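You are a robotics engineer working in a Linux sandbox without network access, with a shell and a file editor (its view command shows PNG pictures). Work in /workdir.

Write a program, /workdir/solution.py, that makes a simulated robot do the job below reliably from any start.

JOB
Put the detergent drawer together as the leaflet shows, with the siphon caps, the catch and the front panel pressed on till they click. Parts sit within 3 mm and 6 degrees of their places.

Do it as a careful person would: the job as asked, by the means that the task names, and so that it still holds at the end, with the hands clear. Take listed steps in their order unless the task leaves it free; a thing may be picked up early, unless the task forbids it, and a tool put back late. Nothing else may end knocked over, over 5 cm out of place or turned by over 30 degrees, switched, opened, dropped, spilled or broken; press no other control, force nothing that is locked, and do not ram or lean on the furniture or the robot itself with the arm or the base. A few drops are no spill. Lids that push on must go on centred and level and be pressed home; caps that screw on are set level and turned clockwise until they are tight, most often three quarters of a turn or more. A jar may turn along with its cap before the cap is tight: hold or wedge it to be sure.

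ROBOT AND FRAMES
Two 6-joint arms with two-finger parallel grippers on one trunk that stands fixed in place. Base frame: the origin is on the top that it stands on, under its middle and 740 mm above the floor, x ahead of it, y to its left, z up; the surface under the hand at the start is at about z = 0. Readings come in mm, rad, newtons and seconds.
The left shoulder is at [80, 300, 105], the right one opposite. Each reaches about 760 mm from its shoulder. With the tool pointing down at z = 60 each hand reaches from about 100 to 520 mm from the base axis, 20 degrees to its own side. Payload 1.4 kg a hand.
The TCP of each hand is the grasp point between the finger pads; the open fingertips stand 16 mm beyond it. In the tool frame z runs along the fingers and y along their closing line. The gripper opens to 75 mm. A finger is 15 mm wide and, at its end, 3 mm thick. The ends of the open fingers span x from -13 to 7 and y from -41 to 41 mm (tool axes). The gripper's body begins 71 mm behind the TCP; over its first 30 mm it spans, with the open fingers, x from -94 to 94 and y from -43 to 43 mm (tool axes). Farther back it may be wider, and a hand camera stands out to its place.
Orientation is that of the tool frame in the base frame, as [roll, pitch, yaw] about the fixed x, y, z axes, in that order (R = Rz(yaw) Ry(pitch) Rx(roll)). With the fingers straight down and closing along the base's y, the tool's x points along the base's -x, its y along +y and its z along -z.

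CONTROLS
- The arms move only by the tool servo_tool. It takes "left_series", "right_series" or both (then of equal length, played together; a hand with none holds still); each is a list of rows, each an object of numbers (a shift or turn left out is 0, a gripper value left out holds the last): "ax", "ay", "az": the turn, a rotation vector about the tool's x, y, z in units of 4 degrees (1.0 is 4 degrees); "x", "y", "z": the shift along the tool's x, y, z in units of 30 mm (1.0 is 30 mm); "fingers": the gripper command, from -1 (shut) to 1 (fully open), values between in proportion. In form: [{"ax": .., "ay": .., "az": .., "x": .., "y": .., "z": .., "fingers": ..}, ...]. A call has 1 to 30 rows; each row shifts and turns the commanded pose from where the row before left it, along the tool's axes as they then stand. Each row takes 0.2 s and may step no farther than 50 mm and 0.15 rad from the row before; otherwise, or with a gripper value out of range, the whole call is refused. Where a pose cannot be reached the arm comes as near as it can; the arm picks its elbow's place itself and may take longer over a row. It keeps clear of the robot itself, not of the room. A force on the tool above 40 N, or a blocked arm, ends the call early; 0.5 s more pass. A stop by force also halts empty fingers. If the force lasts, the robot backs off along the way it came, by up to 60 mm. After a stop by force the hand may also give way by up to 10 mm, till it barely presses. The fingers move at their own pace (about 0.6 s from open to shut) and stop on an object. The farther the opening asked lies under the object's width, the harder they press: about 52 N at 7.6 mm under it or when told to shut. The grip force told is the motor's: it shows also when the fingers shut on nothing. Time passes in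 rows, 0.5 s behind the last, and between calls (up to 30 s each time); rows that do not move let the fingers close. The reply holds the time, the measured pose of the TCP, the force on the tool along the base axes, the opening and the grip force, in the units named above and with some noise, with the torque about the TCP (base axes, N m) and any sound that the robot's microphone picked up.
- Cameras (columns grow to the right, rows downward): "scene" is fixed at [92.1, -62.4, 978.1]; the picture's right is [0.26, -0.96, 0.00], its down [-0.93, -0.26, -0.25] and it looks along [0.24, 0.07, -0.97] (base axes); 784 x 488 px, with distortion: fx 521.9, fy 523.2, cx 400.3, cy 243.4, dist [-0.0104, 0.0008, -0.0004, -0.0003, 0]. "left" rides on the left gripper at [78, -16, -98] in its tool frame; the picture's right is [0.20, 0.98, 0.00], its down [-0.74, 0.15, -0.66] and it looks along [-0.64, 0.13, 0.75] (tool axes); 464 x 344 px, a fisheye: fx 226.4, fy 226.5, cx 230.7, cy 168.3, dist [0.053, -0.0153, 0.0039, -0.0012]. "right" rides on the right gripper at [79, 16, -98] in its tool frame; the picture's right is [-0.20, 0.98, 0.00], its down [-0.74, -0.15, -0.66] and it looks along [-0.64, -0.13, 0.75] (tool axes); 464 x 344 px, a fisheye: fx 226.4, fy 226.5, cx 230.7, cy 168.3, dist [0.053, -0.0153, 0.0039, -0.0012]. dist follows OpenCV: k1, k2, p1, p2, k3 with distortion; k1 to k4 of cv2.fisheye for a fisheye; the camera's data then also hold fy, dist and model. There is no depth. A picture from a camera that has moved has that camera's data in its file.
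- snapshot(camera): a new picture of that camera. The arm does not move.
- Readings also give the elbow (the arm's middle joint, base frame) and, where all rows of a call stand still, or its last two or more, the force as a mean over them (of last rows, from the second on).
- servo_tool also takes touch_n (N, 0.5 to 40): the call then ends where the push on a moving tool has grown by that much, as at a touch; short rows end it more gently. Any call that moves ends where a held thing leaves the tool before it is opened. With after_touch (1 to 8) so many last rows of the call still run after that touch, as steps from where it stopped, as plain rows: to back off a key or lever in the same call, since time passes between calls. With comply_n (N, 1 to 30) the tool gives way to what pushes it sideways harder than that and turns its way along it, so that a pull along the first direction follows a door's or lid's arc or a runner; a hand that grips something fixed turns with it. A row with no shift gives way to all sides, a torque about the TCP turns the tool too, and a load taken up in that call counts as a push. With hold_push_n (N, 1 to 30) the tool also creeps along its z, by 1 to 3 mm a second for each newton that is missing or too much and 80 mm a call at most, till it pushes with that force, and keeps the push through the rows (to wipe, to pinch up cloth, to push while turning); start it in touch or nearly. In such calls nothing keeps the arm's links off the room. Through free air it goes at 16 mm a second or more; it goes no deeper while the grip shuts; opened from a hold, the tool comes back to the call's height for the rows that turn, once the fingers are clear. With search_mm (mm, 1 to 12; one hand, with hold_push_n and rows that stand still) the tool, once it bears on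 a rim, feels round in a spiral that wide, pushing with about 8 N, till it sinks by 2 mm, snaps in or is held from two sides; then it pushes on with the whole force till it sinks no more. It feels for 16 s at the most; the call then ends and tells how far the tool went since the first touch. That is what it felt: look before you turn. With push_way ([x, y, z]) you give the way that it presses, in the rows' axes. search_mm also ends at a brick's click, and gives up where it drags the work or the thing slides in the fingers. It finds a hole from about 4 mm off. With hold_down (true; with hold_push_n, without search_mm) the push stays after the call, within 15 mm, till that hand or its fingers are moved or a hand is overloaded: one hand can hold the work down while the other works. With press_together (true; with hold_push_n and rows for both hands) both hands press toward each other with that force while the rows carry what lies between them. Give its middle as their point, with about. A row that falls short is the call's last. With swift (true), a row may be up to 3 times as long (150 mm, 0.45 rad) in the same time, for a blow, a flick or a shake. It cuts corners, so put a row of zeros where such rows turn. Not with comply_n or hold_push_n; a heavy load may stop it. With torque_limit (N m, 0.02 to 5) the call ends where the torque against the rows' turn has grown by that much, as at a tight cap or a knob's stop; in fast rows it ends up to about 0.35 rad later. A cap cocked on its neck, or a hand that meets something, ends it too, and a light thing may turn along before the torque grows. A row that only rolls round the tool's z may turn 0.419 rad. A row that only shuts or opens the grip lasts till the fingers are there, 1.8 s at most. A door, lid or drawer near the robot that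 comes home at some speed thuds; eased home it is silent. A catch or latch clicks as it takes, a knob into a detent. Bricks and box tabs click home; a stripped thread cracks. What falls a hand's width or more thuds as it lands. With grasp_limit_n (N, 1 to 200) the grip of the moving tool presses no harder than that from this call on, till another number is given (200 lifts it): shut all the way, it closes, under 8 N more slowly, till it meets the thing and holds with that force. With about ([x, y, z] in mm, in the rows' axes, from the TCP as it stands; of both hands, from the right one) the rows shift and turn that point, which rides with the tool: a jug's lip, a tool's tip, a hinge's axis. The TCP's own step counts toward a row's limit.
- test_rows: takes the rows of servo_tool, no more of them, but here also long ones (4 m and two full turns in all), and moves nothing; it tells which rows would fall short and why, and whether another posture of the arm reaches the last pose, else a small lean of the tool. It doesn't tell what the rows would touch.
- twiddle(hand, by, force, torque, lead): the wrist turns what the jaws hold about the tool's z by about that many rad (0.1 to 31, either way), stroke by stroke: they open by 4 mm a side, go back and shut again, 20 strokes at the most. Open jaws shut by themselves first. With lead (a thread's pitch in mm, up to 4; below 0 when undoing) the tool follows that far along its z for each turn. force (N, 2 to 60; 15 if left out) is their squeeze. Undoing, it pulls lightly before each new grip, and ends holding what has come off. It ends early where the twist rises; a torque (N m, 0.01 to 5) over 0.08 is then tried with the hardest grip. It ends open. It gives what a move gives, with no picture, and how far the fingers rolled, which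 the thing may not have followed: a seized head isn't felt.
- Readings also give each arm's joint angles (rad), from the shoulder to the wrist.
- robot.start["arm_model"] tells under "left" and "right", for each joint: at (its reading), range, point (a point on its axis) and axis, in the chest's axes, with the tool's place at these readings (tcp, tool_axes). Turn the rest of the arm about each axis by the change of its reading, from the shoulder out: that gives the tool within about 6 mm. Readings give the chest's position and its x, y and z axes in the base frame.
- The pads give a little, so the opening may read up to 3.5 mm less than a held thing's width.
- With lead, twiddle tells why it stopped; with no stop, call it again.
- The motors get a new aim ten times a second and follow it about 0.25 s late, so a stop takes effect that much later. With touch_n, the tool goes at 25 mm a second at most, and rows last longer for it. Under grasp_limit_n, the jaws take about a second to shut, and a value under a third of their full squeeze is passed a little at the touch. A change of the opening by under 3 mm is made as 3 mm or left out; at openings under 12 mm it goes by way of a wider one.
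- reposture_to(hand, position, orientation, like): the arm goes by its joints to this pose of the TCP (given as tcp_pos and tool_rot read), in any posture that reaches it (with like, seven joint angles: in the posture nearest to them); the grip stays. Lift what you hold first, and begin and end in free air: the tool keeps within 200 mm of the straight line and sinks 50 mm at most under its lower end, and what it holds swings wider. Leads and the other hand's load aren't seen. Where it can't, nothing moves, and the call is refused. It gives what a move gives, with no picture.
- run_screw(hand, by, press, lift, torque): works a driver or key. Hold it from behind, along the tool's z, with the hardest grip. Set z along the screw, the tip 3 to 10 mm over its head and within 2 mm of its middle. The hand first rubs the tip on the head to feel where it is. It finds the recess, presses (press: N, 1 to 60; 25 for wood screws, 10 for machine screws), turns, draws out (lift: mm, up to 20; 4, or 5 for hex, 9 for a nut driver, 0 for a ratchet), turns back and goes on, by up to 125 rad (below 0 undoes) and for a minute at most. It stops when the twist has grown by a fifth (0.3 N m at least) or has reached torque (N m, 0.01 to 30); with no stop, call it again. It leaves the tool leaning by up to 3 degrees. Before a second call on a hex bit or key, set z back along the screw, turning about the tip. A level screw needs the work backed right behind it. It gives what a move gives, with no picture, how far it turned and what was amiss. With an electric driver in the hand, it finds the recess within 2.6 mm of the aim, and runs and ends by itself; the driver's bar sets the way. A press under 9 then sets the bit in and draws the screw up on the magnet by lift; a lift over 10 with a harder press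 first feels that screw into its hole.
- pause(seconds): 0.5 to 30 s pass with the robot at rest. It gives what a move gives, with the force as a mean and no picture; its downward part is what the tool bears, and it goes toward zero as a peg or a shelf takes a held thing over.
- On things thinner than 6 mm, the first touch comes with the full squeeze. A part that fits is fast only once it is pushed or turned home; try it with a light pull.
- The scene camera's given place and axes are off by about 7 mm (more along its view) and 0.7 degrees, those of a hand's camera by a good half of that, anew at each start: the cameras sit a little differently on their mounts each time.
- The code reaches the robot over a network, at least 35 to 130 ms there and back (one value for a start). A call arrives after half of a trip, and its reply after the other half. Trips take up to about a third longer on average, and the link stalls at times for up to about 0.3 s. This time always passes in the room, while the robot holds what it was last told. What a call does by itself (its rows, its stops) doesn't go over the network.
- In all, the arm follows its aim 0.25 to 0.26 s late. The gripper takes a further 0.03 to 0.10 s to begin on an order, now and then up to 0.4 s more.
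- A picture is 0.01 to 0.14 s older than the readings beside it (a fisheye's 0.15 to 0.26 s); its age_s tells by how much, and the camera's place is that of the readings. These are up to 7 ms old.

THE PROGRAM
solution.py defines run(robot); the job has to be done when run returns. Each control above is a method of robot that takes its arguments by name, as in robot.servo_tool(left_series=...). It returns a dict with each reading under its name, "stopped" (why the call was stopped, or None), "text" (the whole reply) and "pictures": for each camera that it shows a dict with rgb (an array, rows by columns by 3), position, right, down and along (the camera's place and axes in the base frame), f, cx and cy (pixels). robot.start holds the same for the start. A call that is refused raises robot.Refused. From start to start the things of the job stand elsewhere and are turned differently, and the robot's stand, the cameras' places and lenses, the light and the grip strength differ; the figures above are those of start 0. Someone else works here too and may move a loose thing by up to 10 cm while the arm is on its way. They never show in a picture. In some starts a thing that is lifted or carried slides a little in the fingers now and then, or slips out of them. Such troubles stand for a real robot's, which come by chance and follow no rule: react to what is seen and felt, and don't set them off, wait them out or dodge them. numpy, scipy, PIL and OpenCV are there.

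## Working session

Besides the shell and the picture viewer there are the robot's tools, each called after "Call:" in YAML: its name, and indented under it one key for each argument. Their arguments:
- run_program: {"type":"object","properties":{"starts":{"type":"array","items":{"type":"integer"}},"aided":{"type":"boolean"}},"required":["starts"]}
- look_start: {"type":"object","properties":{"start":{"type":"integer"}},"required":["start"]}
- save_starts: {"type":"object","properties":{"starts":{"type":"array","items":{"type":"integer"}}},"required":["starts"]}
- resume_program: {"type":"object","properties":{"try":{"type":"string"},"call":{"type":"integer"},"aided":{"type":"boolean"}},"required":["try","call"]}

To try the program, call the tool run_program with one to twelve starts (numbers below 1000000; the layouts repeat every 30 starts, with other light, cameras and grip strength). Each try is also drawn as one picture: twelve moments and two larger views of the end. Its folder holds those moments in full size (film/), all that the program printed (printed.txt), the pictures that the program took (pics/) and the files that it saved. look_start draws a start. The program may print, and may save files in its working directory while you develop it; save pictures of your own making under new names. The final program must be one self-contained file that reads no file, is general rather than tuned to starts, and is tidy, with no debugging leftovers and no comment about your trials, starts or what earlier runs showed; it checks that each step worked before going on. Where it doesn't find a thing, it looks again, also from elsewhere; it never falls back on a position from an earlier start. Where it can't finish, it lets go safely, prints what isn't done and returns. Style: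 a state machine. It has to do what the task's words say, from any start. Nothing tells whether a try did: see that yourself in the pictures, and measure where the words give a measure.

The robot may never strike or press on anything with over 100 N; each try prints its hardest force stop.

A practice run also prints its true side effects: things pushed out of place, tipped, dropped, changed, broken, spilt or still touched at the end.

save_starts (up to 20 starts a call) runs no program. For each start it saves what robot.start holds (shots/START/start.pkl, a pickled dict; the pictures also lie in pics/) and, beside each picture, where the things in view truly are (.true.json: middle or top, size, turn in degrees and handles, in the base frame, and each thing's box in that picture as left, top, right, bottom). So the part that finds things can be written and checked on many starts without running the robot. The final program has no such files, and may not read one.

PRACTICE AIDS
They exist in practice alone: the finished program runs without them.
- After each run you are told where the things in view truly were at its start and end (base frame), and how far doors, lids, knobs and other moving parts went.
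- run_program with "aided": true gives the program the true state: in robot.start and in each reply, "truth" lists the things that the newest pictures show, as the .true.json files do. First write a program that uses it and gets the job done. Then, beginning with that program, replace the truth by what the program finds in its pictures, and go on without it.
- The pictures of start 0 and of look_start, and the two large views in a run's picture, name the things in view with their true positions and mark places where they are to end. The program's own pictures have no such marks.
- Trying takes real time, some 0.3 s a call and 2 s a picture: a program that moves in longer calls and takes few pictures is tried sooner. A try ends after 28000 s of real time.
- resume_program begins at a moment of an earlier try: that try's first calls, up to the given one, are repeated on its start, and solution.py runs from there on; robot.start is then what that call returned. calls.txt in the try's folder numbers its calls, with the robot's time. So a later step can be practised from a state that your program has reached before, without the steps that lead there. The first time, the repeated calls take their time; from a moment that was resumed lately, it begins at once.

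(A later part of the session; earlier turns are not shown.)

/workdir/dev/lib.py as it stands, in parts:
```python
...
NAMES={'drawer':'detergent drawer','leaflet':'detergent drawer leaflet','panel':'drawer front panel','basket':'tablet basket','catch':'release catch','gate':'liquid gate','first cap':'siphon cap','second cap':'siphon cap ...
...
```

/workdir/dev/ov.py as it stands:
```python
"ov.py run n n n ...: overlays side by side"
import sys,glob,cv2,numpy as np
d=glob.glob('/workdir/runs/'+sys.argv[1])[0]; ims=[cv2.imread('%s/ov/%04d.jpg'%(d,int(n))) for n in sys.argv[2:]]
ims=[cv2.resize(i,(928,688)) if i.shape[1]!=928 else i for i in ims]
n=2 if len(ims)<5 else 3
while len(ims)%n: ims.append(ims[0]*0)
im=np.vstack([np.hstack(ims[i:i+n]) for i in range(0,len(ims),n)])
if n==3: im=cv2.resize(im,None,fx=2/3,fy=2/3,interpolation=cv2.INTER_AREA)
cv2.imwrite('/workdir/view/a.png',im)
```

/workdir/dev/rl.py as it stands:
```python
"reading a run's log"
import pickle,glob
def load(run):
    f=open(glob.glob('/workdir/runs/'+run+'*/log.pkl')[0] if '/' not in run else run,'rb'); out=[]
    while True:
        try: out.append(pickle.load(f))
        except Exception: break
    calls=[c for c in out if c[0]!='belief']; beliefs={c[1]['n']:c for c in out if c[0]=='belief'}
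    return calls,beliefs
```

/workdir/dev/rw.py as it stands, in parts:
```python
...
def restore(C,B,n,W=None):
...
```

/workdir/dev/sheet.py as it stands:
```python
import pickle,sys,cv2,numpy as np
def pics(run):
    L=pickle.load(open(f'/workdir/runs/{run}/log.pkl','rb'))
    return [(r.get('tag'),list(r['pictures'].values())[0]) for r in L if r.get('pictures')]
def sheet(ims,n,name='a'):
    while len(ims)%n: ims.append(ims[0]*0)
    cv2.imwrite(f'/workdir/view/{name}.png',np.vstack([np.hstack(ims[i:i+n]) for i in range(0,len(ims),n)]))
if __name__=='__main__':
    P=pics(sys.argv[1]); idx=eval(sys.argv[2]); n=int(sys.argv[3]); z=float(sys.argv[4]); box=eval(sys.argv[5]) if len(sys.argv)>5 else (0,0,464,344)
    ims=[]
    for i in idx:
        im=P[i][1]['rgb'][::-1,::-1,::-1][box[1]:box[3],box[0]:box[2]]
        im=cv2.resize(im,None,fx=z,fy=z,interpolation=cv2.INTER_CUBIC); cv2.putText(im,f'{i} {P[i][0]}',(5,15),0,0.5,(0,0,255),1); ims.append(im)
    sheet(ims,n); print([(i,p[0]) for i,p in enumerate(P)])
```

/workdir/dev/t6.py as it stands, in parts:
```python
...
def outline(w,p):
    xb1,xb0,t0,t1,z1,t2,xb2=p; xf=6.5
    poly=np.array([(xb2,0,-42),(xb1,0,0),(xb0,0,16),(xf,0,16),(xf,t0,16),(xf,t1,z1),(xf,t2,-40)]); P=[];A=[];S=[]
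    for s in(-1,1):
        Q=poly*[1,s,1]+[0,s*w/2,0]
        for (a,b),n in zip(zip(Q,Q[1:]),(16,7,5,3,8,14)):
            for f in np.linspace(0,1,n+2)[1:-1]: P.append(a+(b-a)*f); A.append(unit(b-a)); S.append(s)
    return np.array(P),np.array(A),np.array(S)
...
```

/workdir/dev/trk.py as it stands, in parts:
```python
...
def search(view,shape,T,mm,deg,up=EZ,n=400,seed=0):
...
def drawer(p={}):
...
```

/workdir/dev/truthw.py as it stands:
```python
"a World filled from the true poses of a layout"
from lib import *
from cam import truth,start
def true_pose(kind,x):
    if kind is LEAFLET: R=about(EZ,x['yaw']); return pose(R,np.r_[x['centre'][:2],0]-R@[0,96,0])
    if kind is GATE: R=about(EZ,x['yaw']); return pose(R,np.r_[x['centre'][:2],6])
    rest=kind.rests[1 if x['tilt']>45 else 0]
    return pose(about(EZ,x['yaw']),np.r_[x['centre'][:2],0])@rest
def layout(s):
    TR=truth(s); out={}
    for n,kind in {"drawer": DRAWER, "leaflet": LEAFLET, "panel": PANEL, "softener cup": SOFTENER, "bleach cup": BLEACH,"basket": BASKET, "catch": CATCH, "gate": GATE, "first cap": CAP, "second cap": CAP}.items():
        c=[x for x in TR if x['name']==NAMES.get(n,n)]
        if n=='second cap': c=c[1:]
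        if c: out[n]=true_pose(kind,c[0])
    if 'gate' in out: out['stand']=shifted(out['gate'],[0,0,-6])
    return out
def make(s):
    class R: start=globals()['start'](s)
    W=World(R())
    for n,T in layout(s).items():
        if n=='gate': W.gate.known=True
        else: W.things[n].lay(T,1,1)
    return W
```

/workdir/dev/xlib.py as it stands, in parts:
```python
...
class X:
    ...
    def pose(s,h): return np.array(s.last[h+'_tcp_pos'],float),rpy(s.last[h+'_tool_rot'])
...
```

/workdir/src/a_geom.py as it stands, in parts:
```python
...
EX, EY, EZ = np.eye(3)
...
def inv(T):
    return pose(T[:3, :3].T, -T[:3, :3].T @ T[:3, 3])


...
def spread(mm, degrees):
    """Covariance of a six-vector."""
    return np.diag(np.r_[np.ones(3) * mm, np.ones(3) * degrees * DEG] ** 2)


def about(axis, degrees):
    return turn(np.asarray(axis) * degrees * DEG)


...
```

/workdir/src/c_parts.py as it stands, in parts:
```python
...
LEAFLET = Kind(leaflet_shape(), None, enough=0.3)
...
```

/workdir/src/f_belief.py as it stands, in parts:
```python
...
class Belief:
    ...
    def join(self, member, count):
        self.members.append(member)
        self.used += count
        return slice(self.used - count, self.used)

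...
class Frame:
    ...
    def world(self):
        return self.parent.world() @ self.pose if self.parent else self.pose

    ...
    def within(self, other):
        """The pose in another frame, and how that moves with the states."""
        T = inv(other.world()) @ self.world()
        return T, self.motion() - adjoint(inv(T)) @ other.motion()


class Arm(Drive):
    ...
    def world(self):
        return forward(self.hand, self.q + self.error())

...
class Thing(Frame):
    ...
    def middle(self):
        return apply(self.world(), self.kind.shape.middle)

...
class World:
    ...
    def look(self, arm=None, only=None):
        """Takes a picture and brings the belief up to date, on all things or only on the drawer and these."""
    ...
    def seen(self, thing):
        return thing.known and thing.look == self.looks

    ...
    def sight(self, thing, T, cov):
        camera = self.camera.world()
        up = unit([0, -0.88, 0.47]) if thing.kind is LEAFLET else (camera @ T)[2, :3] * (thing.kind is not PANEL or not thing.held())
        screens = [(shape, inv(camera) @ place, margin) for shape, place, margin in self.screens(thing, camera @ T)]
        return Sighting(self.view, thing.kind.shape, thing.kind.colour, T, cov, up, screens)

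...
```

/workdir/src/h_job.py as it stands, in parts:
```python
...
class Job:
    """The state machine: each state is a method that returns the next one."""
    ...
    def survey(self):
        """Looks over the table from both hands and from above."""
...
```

View /workdir/view/a.png

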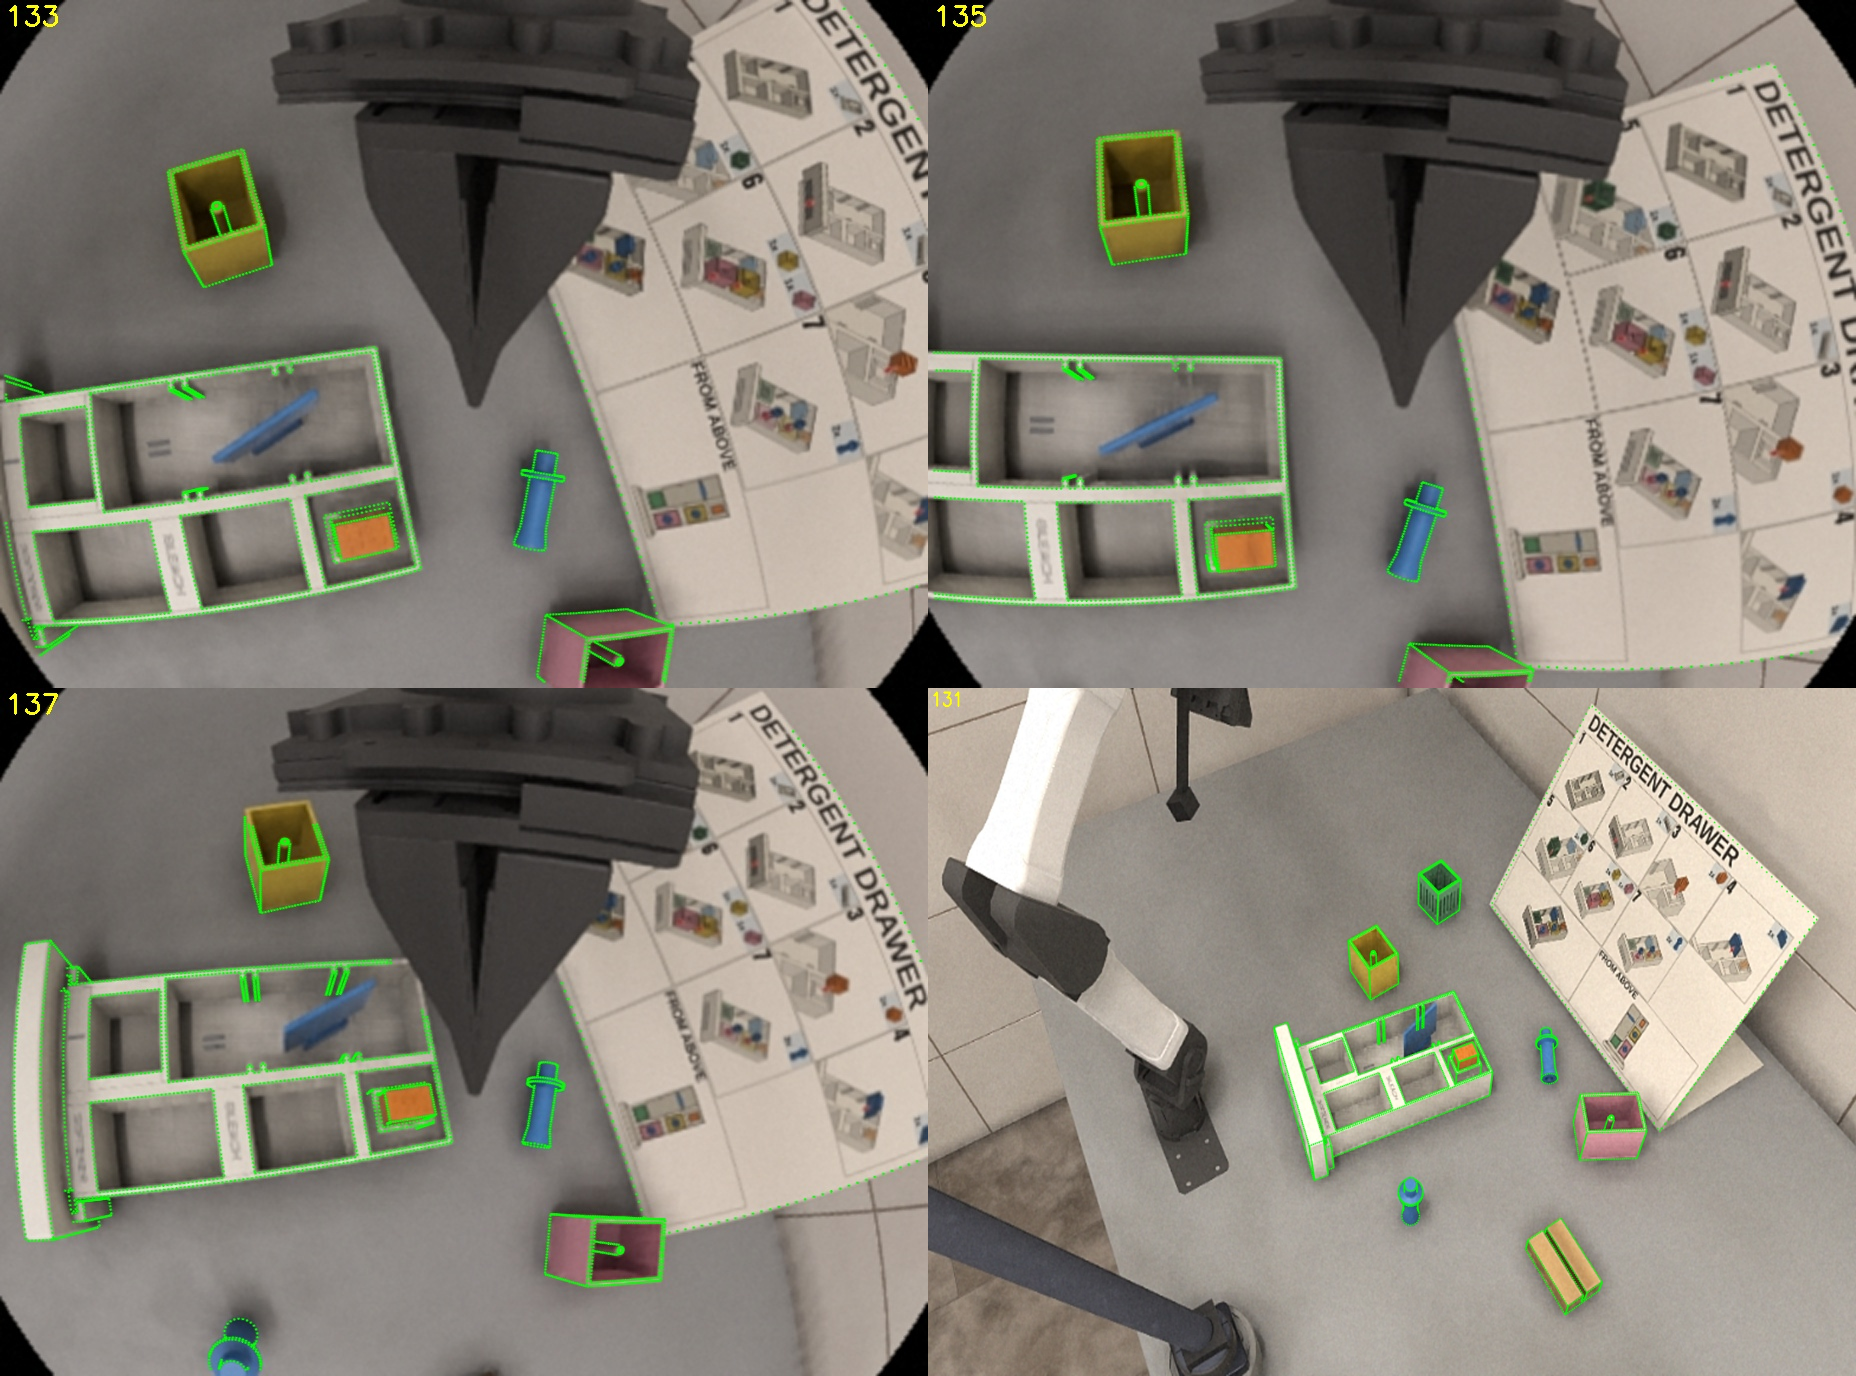

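```bash
cd /workdir; rm -rf dev/src_v5; cp -r src dev/src_v5; cat > dev/surv.py <<'EOF'
"replays the survey of logged runs with the current source"
from lib import *
from rl import load
for p in sorted(glob.glob('surveys/%s.pkl'%(sys.argv[1] if len(sys.argv)>1 else '*'))):
    C,B=load(p)
    class R:
        start=C[0][2]; n=0
        def __getattr__(s,name):
            def call(**k):
                s.n+=1; assert C[s.n][0]==name; return C[s.n][2]
            return call
    J=Job(R()); W=J.world; t0=time.time(); hist={n:'' for n in W.things}; look=W.look
    def look1(*a):
        look(*a)
        for n,t in W.things.items(): hist[n]+='*' if W.seen(t) else '-' if t.known else '.'
    W.look=look1; J.survey()
    TR=[x for n in B for x in C[n][2].get('truth',[])]; bias=W.drawer.middle()-next(x['centre'] for x in TR if x['name']=='detergent drawer'); out=[]
    for n,t in W.things.items():
        c=[x for x in TR if x['name']==NAMES.get(n,n)]
        d=min([np.linalg.norm((t.middle()-bias-x['centre'])[:2]) for x in c] or [0])
        if not t.known or d>12 and t.kind is not LEAFLET or not getattr(t,'confirmed',True): out.append('%s:%s %s'%(n,'%.0f'%d if t.known else '?',hist[n]))
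    print(p[-7:-4],'%.0fs'%(time.time()-t0),'drawer',hist['drawer'],'panel',hist['panel'],'gate',hist['gate'],'|',*out,flush=True)
EOF
cd dev; python3 surv.py
```

```text
145 9s drawer ****** panel *****- gate ***-** |
156 11s drawer ****** panel *-**-* gate ****-* |
157 9s drawer *****- panel *-**-* gate ****-. | softener cup:14 ****** stand:? *****. gate:? ****-. second cap:14 ****--
158 13s drawer ***-** panel .***** gate *-*--* |
159 12s drawer *****- panel ****** gate .**--* |
160 18s drawer .****- panel ..*--* gate .**--* |
161 9s drawer ****** panel ****-* gate ***--* |
162 11s drawer ****** panel *-**-* gate ****-- | second cap:? *****.
163 9s drawer ****** panel ****** gate ***--* |
164 16s drawer .****- panel .*-*-* gate .**-** | panel:31 .*-*-*
165 13s drawer ****** panel *--*-* gate ****-* | panel:36 *--*-*
166 11s drawer ****** panel *-**-* gate .****- |
167 11s drawer .***** panel ..*--. gate .**-** | panel:? ..*--.
```

```bash
cd /workdir; for r in 164 165; do grep "vs truth" runs/022_start$r/trace.txt | head -10 | sed -E 's/.*\[([0-9]+) [0-9]+s\] +vs truth (drawer\([^)]*\))?.*(panel\([^)]*\)).*/\1 \2 \3/' | cut -c1-110; grep " look " runs/022_start$r/trace.txt | head -10 | grep -o "panel:[^ ]*" | tr '\n' ' '; echo; done; python3 dev/ov.py 022_start165 3 7 12 14; cp view/a.png view/b.png; python3 dev/ov.py 022_start164 4 7 12 14
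```

```text
[3 13s]     vs truth
4 drawer(7 0 0 t0/0 y-78/-79) panel(-12 -29 -0 t0/0 y82/-99)
[5 13s]     vs truth drawer(8 2 -0 t0/0 y-78/-79) softener(7 1 -0 t0/0 y9/9) basket(5 4 -0 t0/0 y-44/-45) catc
7 drawer(6 4 -0 t0/0 y-78/-79) panel(-12 -24 -0 t0/0 y82/-99)
[10 39s]     vs truth drawer(4 0 -0 t0/0 y-78/-79)  softener(4 -3 -0 t0/0 y9/9) bleach(2 3 -0 t0/0 y63/63) bas
12 drawer(4 -0 -0 t0/0 y-78/-79) panel(-13 -26 -0 t0/0 y82/-99)
14  panel(-14 -26 0 t0/0 y82/-99)
17  panel(-10 -14 0 t0/0 y82/-99)
19  panel(-11 -13 0 t0/0 y82/-99)
21  panel(-11 -12 -0 t0/0 y82/-99)
panel:0.71/99%/x2 panel:0.59/100%/x4 panel:0.72/100%/x2 panel:0.77/65%/x14 panel:0.80/68%/x31 panel:0.80/71%/x6 panel:0.88/64%/x6 
3 drawer(-6 -8 0 t0/0 y-96/-97) panel(-32 -27 21 t0/90 y-10/170)
[4 13s]     vs truth drawer(-1 1 -0 t0/0 y-96/-97)  softener(3 1 -0 t0/0 y-2/-2) bleach(-3 3 -0 t0/0 y-87/-88)
5 drawer(-3 1 -0 t0/0 y-96/-97) panel(-28 -19 21 t0/90 y-10/170)
7 drawer(-6 6 -0 t0/0 y-96/-97) panel(-32 -21 21 t0/90 y-10/170)
[10 42s]     vs truth drawer(-7 4 -0 t0/0 y-96/-97)  softener(-4 5 -0 t0/0 y-2/-2) catch(-6 5 0 t90/90 y-133/6
12 drawer(-7 4 -0 t0/0 y-96/-97) panel(-32 -22 21 t0/90 y-10/170)
14 drawer(-6 4 -0 t0/0 y-96/-97) panel(-8 5 -1 t90/90 y170/170)
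16  panel(-9 5 -1 t90/90 y170/170)
19  panel(-8 5 -0 t90/90 y170/170)
21  panel(-8 5 -0 t90/90 y170/170)
panel:0.77/100%/x3 panel:MISS(0.01) panel:0.65/86%/x5 panel:0.78/89%/x4 panel:0.82/93%/x1 panel:0.90/86%/x4 panel:0.88/89%/x3 panel:0.89/83%/x1 
```

View /workdir/view/b.png

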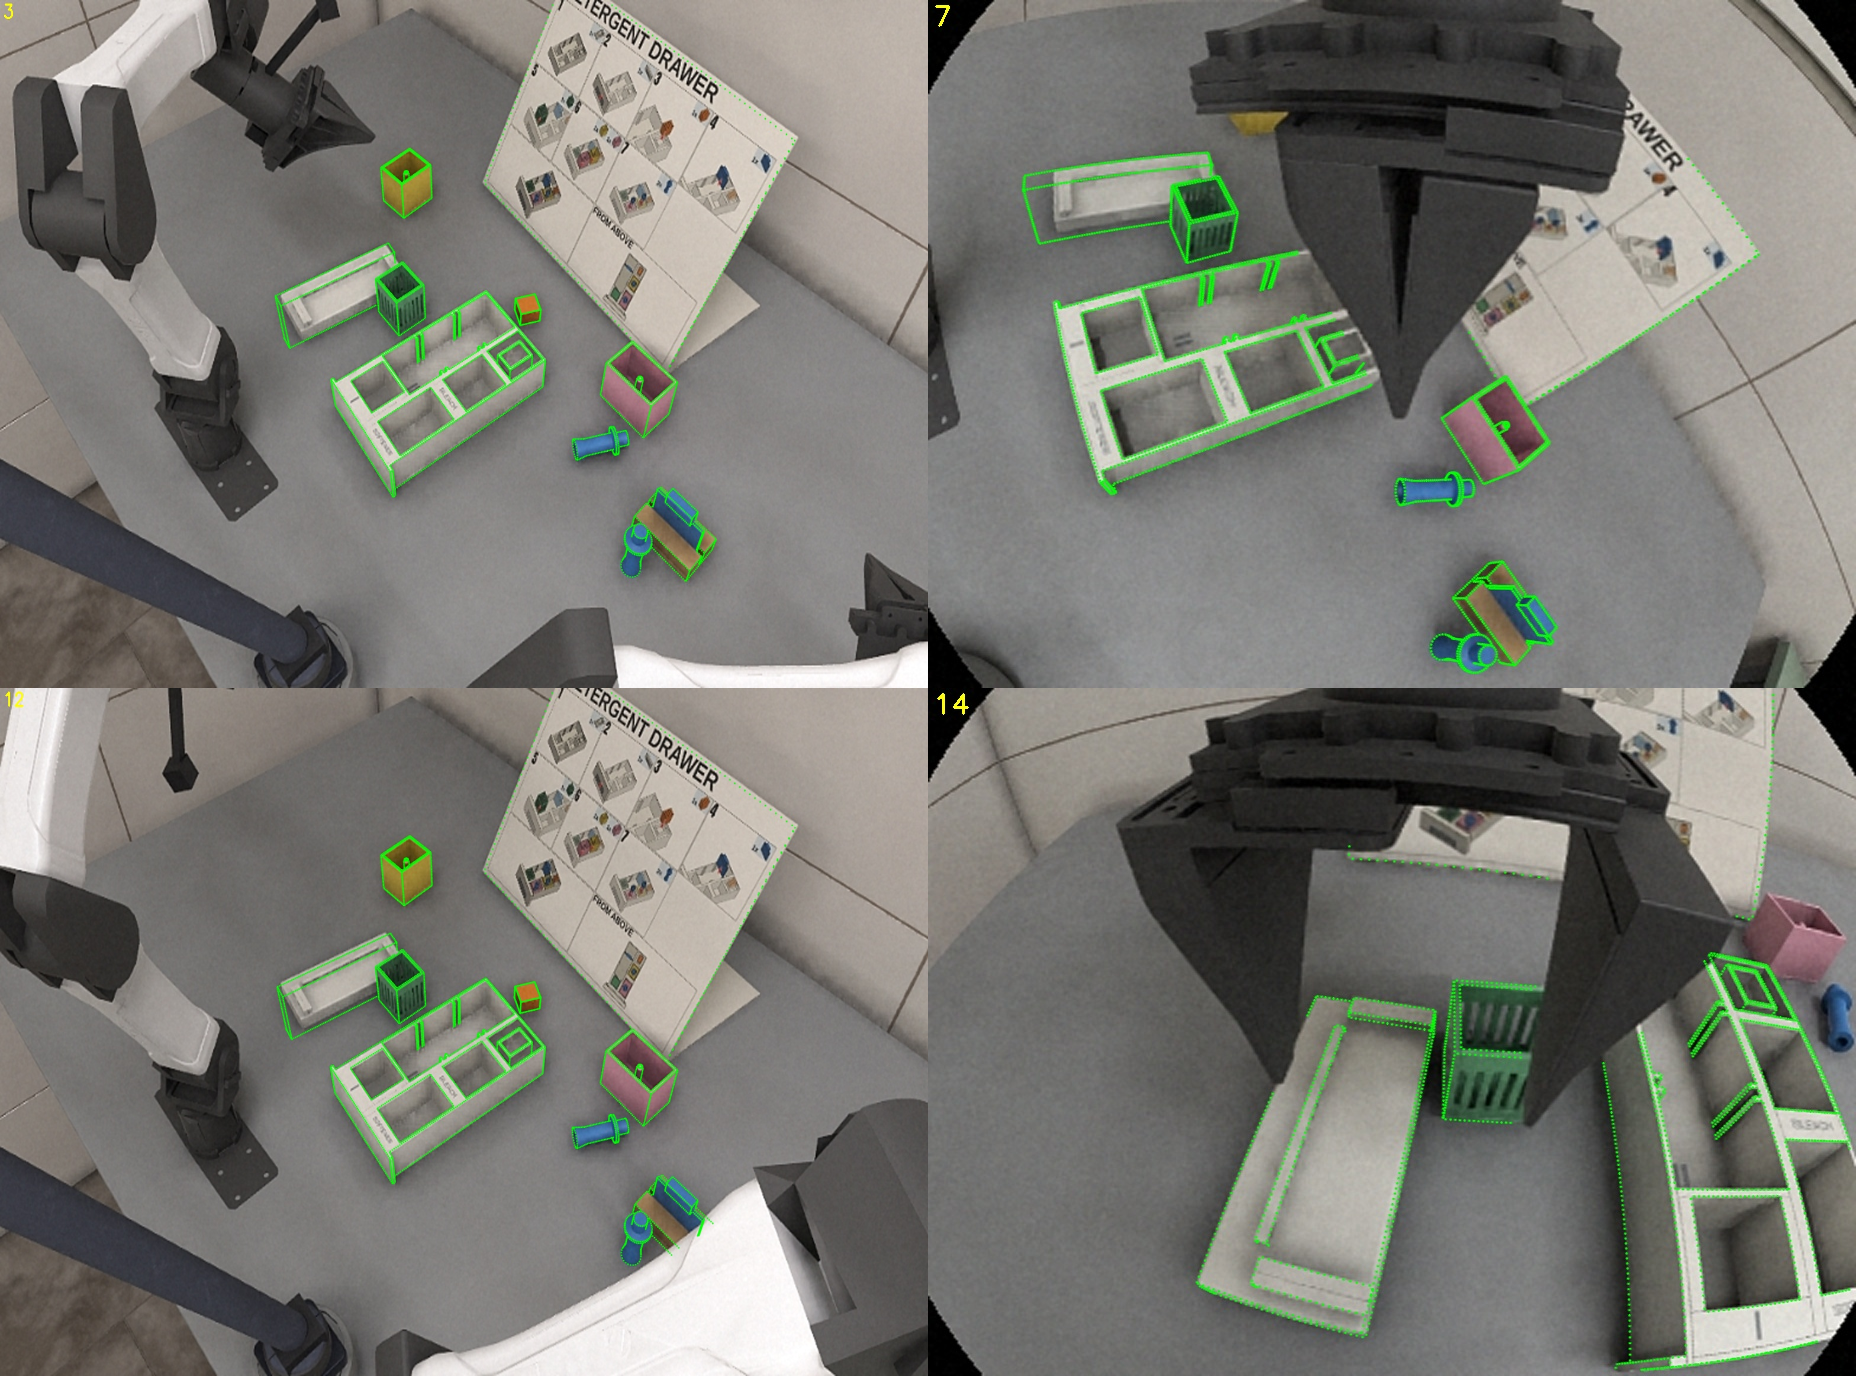

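View /workdir/view/a.png

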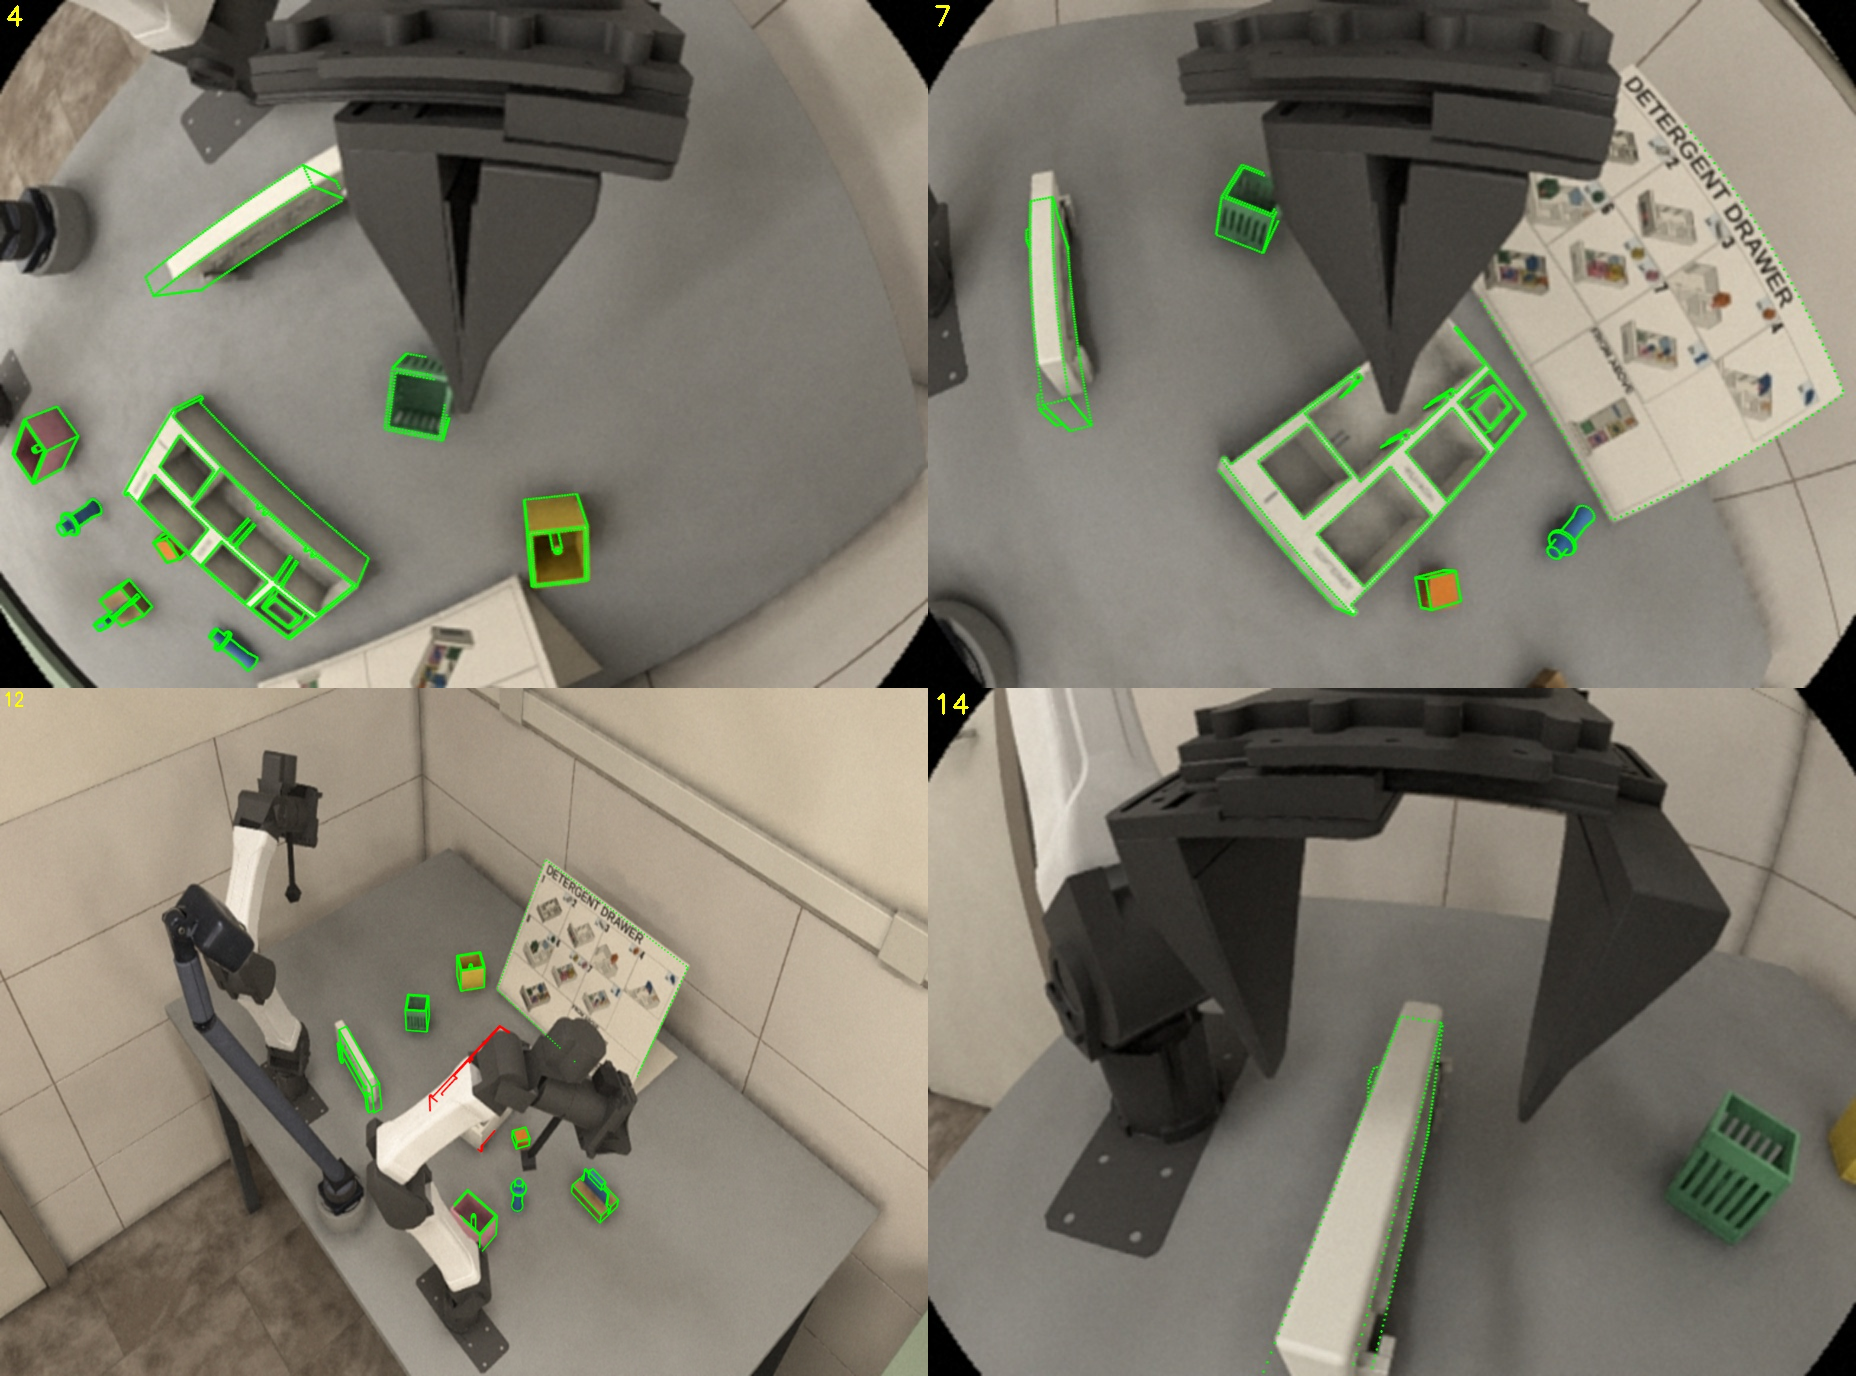

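```bash
cd /workdir; python3 - <<'EOF'
import glob,re
# how often was the panel's facing or rest wrong, per run, at the first grip and before
for f in sorted(glob.glob('runs/01[5-9]*/trace.txt')+glob.glob('runs/022*/trace.txt')):
    s=''
    for l in open(f):
        if '] accept panel' in l: break
        if '] grip panel' in l: s+='G'
        if '] plan panel' in l and 'cpu' in l: s+='p'
        m=re.search(r'panel\((\S+) (\S+) (\S+) t(\S+)/(\S+) y(\S+)/(\S+?)\)',l)
        if m:
            t,tt,y,yy=map(float,m.groups()[3:]); s+='R' if abs(t-tt)>30 else 'F' if abs((y-yy+180)%360-180)>90 else '.'
    if 'F' in s or 'R' in s: print(f[5:17],s[:100])
EOF
```

```text
017_start121 RRpRp.p.G......p.G.....p.G.............................................
017_start126 .FF.p.G...p.G...p.G............................................................p.G..................
017_start130 F.p.G...p.G...p.G...........................
019_start149 R.p...p...G.....p...G.....p...G..........
022_start159 R.....p...G....p...G....p...G............
022_start160 F.p..p...G........
022_start164 FFFpFFFpFFFFFG.p..p...G.p...G...p...G...Fp.p...G..........
022_start165 RRRRp.p...G....p....G..............
022_start167 ...p.p.p..p..p..p..p.p.p..p..p......FFFFFFFFFFFFF
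```

```bash
cd /workdir/dev; cat > facing.py <<'EOF'
from rw import *
from truthw import true_pose
FL=pose(None,(0,-9.8,0))@pose(about(EZ,180))@pose(None,(0,9.8,0))
for r in sys.argv[1:]:
    C,B=load(r); W=None; out=[]
    for n in sorted(B):
        d=B[n][2]['things']['panel']
        if d[0]['fitted']: break
        x=[x for x in C[n][2].get('truth',[]) if x['name']=='drawer front panel']
        if d[1] or not d[0]['known'] or not x or x[0]['tilt']>10: continue
        W,arm,only=restore(C,B,n,W); t=W.things['panel']; W.look(arm,[t])
        if not W.seen(t) or t.world()[2,2]<.9: continue
        T,sl=t.within(W.camera); wrong=abs((np.degrees(np.arctan2(t.world()[1,0],t.world()[0,0]))-x[0]['yaw']+180)%360-180)>90
        cov=sl@W.belief.cov@sl.T+spread([15,2,.3],[.2,.2,1]); ss=[W.sight(t,T@S,cov) for S in (np.eye(4),FL)][::-1 if wrong else 1]
        eye=inv(ss[0].pose)[:3,3]-[0,-9.8,72]
        ev=[(s.match[s.outline.telling]-.4)@s.outline.weight[s.outline.telling] if s.length else 0 for s in ss]
        out.append('%d%s%s eye y%+.0f x%.0f z%.0f  true %.2f/%.0f  false %.2f/%.0f  ev %+.1f'%(n,'h' if arm else 's','F'*int(wrong),eye[1],abs(eye[0]),eye[2],ss[0].score,ss[0].length,ss[1].score,ss[1].length,ev[0]-ev[1]))
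    print(r); print('\n'.join(out),flush=True); del C,B
EOF
python3 facing.py 022_start156 022_start160 022_start164 022_start157 022_start163 022_start158 022_start162 022_start166
```

```text
022_start156
5h eye y+208 x795 z308  true 0.54/83  false 0.77/55  ev -1.4
7h eye y+32 x444 z295  true 0.67/169  false 0.64/165  ev +1.9
12s eye y-57 x857 z814  true 0.62/238  false 0.48/243  ev +8.5
14h eye y+18 x50 z155  true 0.82/710  false 0.76/652  ev +17.1
17h eye y+14 x49 z142  true 0.78/761  false 0.51/705  ev +48.3
19h eye y+15 x52 z120  true 0.63/845  false 0.62/710  ev +10.1
022_start160
12s eye y-269 x374 z663  true 0.97/250  false 0.61/377  ev +9.7
16h eye y-25 x87 z165  true 0.53/533  false 0.37/582  ev +20.6
18h eye y-16 x105 z110  true 0.61/572  false 0.40/588  ev +26.9
21h eye y-16 x106 z99  true 0.66/488  false 0.40/659  ev +22.2
23h eye y-13 x107 z73  true 0.19/549  false 0.11/770  ev +23.2
022_start164
7hF eye y+66 x219 z296  true 0.68/327  false 0.79/234  ev +3.5
12sF eye y-385 x1140 z1255  true 0.88/124  false 0.72/175  ev -0.8
14hF eye y+18 x105 z116  true 0.56/623  false 0.81/435  ev -11.4
17hF eye y+15 x101 z112  true 0.47/605  false 0.82/438  ev -24.7
19hF eye y+19 x104 z110  true 0.35/599  false 0.81/433  ev -40.6
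21hF eye y+19 x89 z113  true 0.38/561  false 0.89/391  ev -39.2
24hF eye y+19 x87 z103  true 0.38/579  false 0.89/406  ev -40.0
26hF eye y+20 x89 z68  true 0.34/695  false 0.85/471  ev -40.3
29hF eye y+20 x86 z97  true 0.38/610  false 0.89/420  ev -39.5
31hF eye y+19 x85 z76  true 0.34/681  false 0.88/468  ev -43.7
43h eye y-28 x90 z171  true 0.69/492  false 0.41/547  ev +33.0
45h eye y-15 x105 z112  true 0.55/570  false 0.36/585  ev +24.5
48h eye y-13 x106 z101  true 0.35/613  false 0.23/637  ev +17.0
103hF eye y+163 x56 z46  true 0.57/661  false 0.88/430  ev -14.3
105h eye y-18 x78 z136  true 0.57/628  false 0.42/683  ev +21.8
107h eye y-16 x106 z114  true 0.71/560  false 0.46/580  ev +31.5
110h eye y-17 x103 z100  true 0.82/465  false 0.46/638  ev +28.5
112h eye y-16 x106 z78  true 0.49/536  false 0.39/743  ev +8.3
022_start157
86h eye y+160 x59 z46  true 0.69/669  false 0.82/436  ev +9.7
88h eye y-20 x74 z135  true 0.73/615  false 0.44/654  ev +38.8
91h eye y-20 x76 z123  true 0.80/642  false 0.46/699  ev +45.3
93h eye y-17 x78 z120  true 0.70/650  false 0.40/714  ev +42.0
95h eye y-17 x78 z99  true 0.73/555  false 0.41/787  ev +28.9
022_start163
115h eye y+158 x56 z45  true 0.59/683  false 0.77/444  ev -1.0
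118h eye y+19 x116 z74  true 0.75/550  false 0.79/379  ev +15.6
121h eye y+16 x115 z68  true 0.74/551  false 0.75/405  ev +15.3
123h eye y+18 x116 z65  true 0.71/578  false 0.71/410  ev +15.8
125h eye y+17 x118 z41  true 0.60/664  false 0.47/440  ev +18.9
022_start158
60h eye y+164 x58 z45  true 0.53/669  false 0.83/432  ev -17.2
65h eye y-23 x116 z137  true 0.73/487  false 0.47/507  ev +30.1
68h eye y+19 x49 z150  true 0.68/728  false 0.59/675  ev +18.3
71h eye y+21 x48 z137  true 0.71/763  false 0.63/716  ev +16.9
73h eye y+19 x55 z116  true 0.16/858  false 0.37/610  ev -39.0
022_start162
114h eye y+161 x60 z52  true 0.70/661  false 0.89/432  ev +4.6
121h eye y-13 x79 z99  true 0.57/719  false 0.33/798  ev +35.7
022_start166
60h eye y+165 x51 z49  true 0.62/664  false 0.85/433  ev -4.4
62h eye y-23 x80 z138  true 0.72/625  false 0.33/685  ev +56.9
65h eye y-22 x83 z125  true 0.72/527  false 0.33/720  ev +42.6
67h eye y-23 x85 z101  true 0.51/568  false 0.40/787  ev +10.3
```

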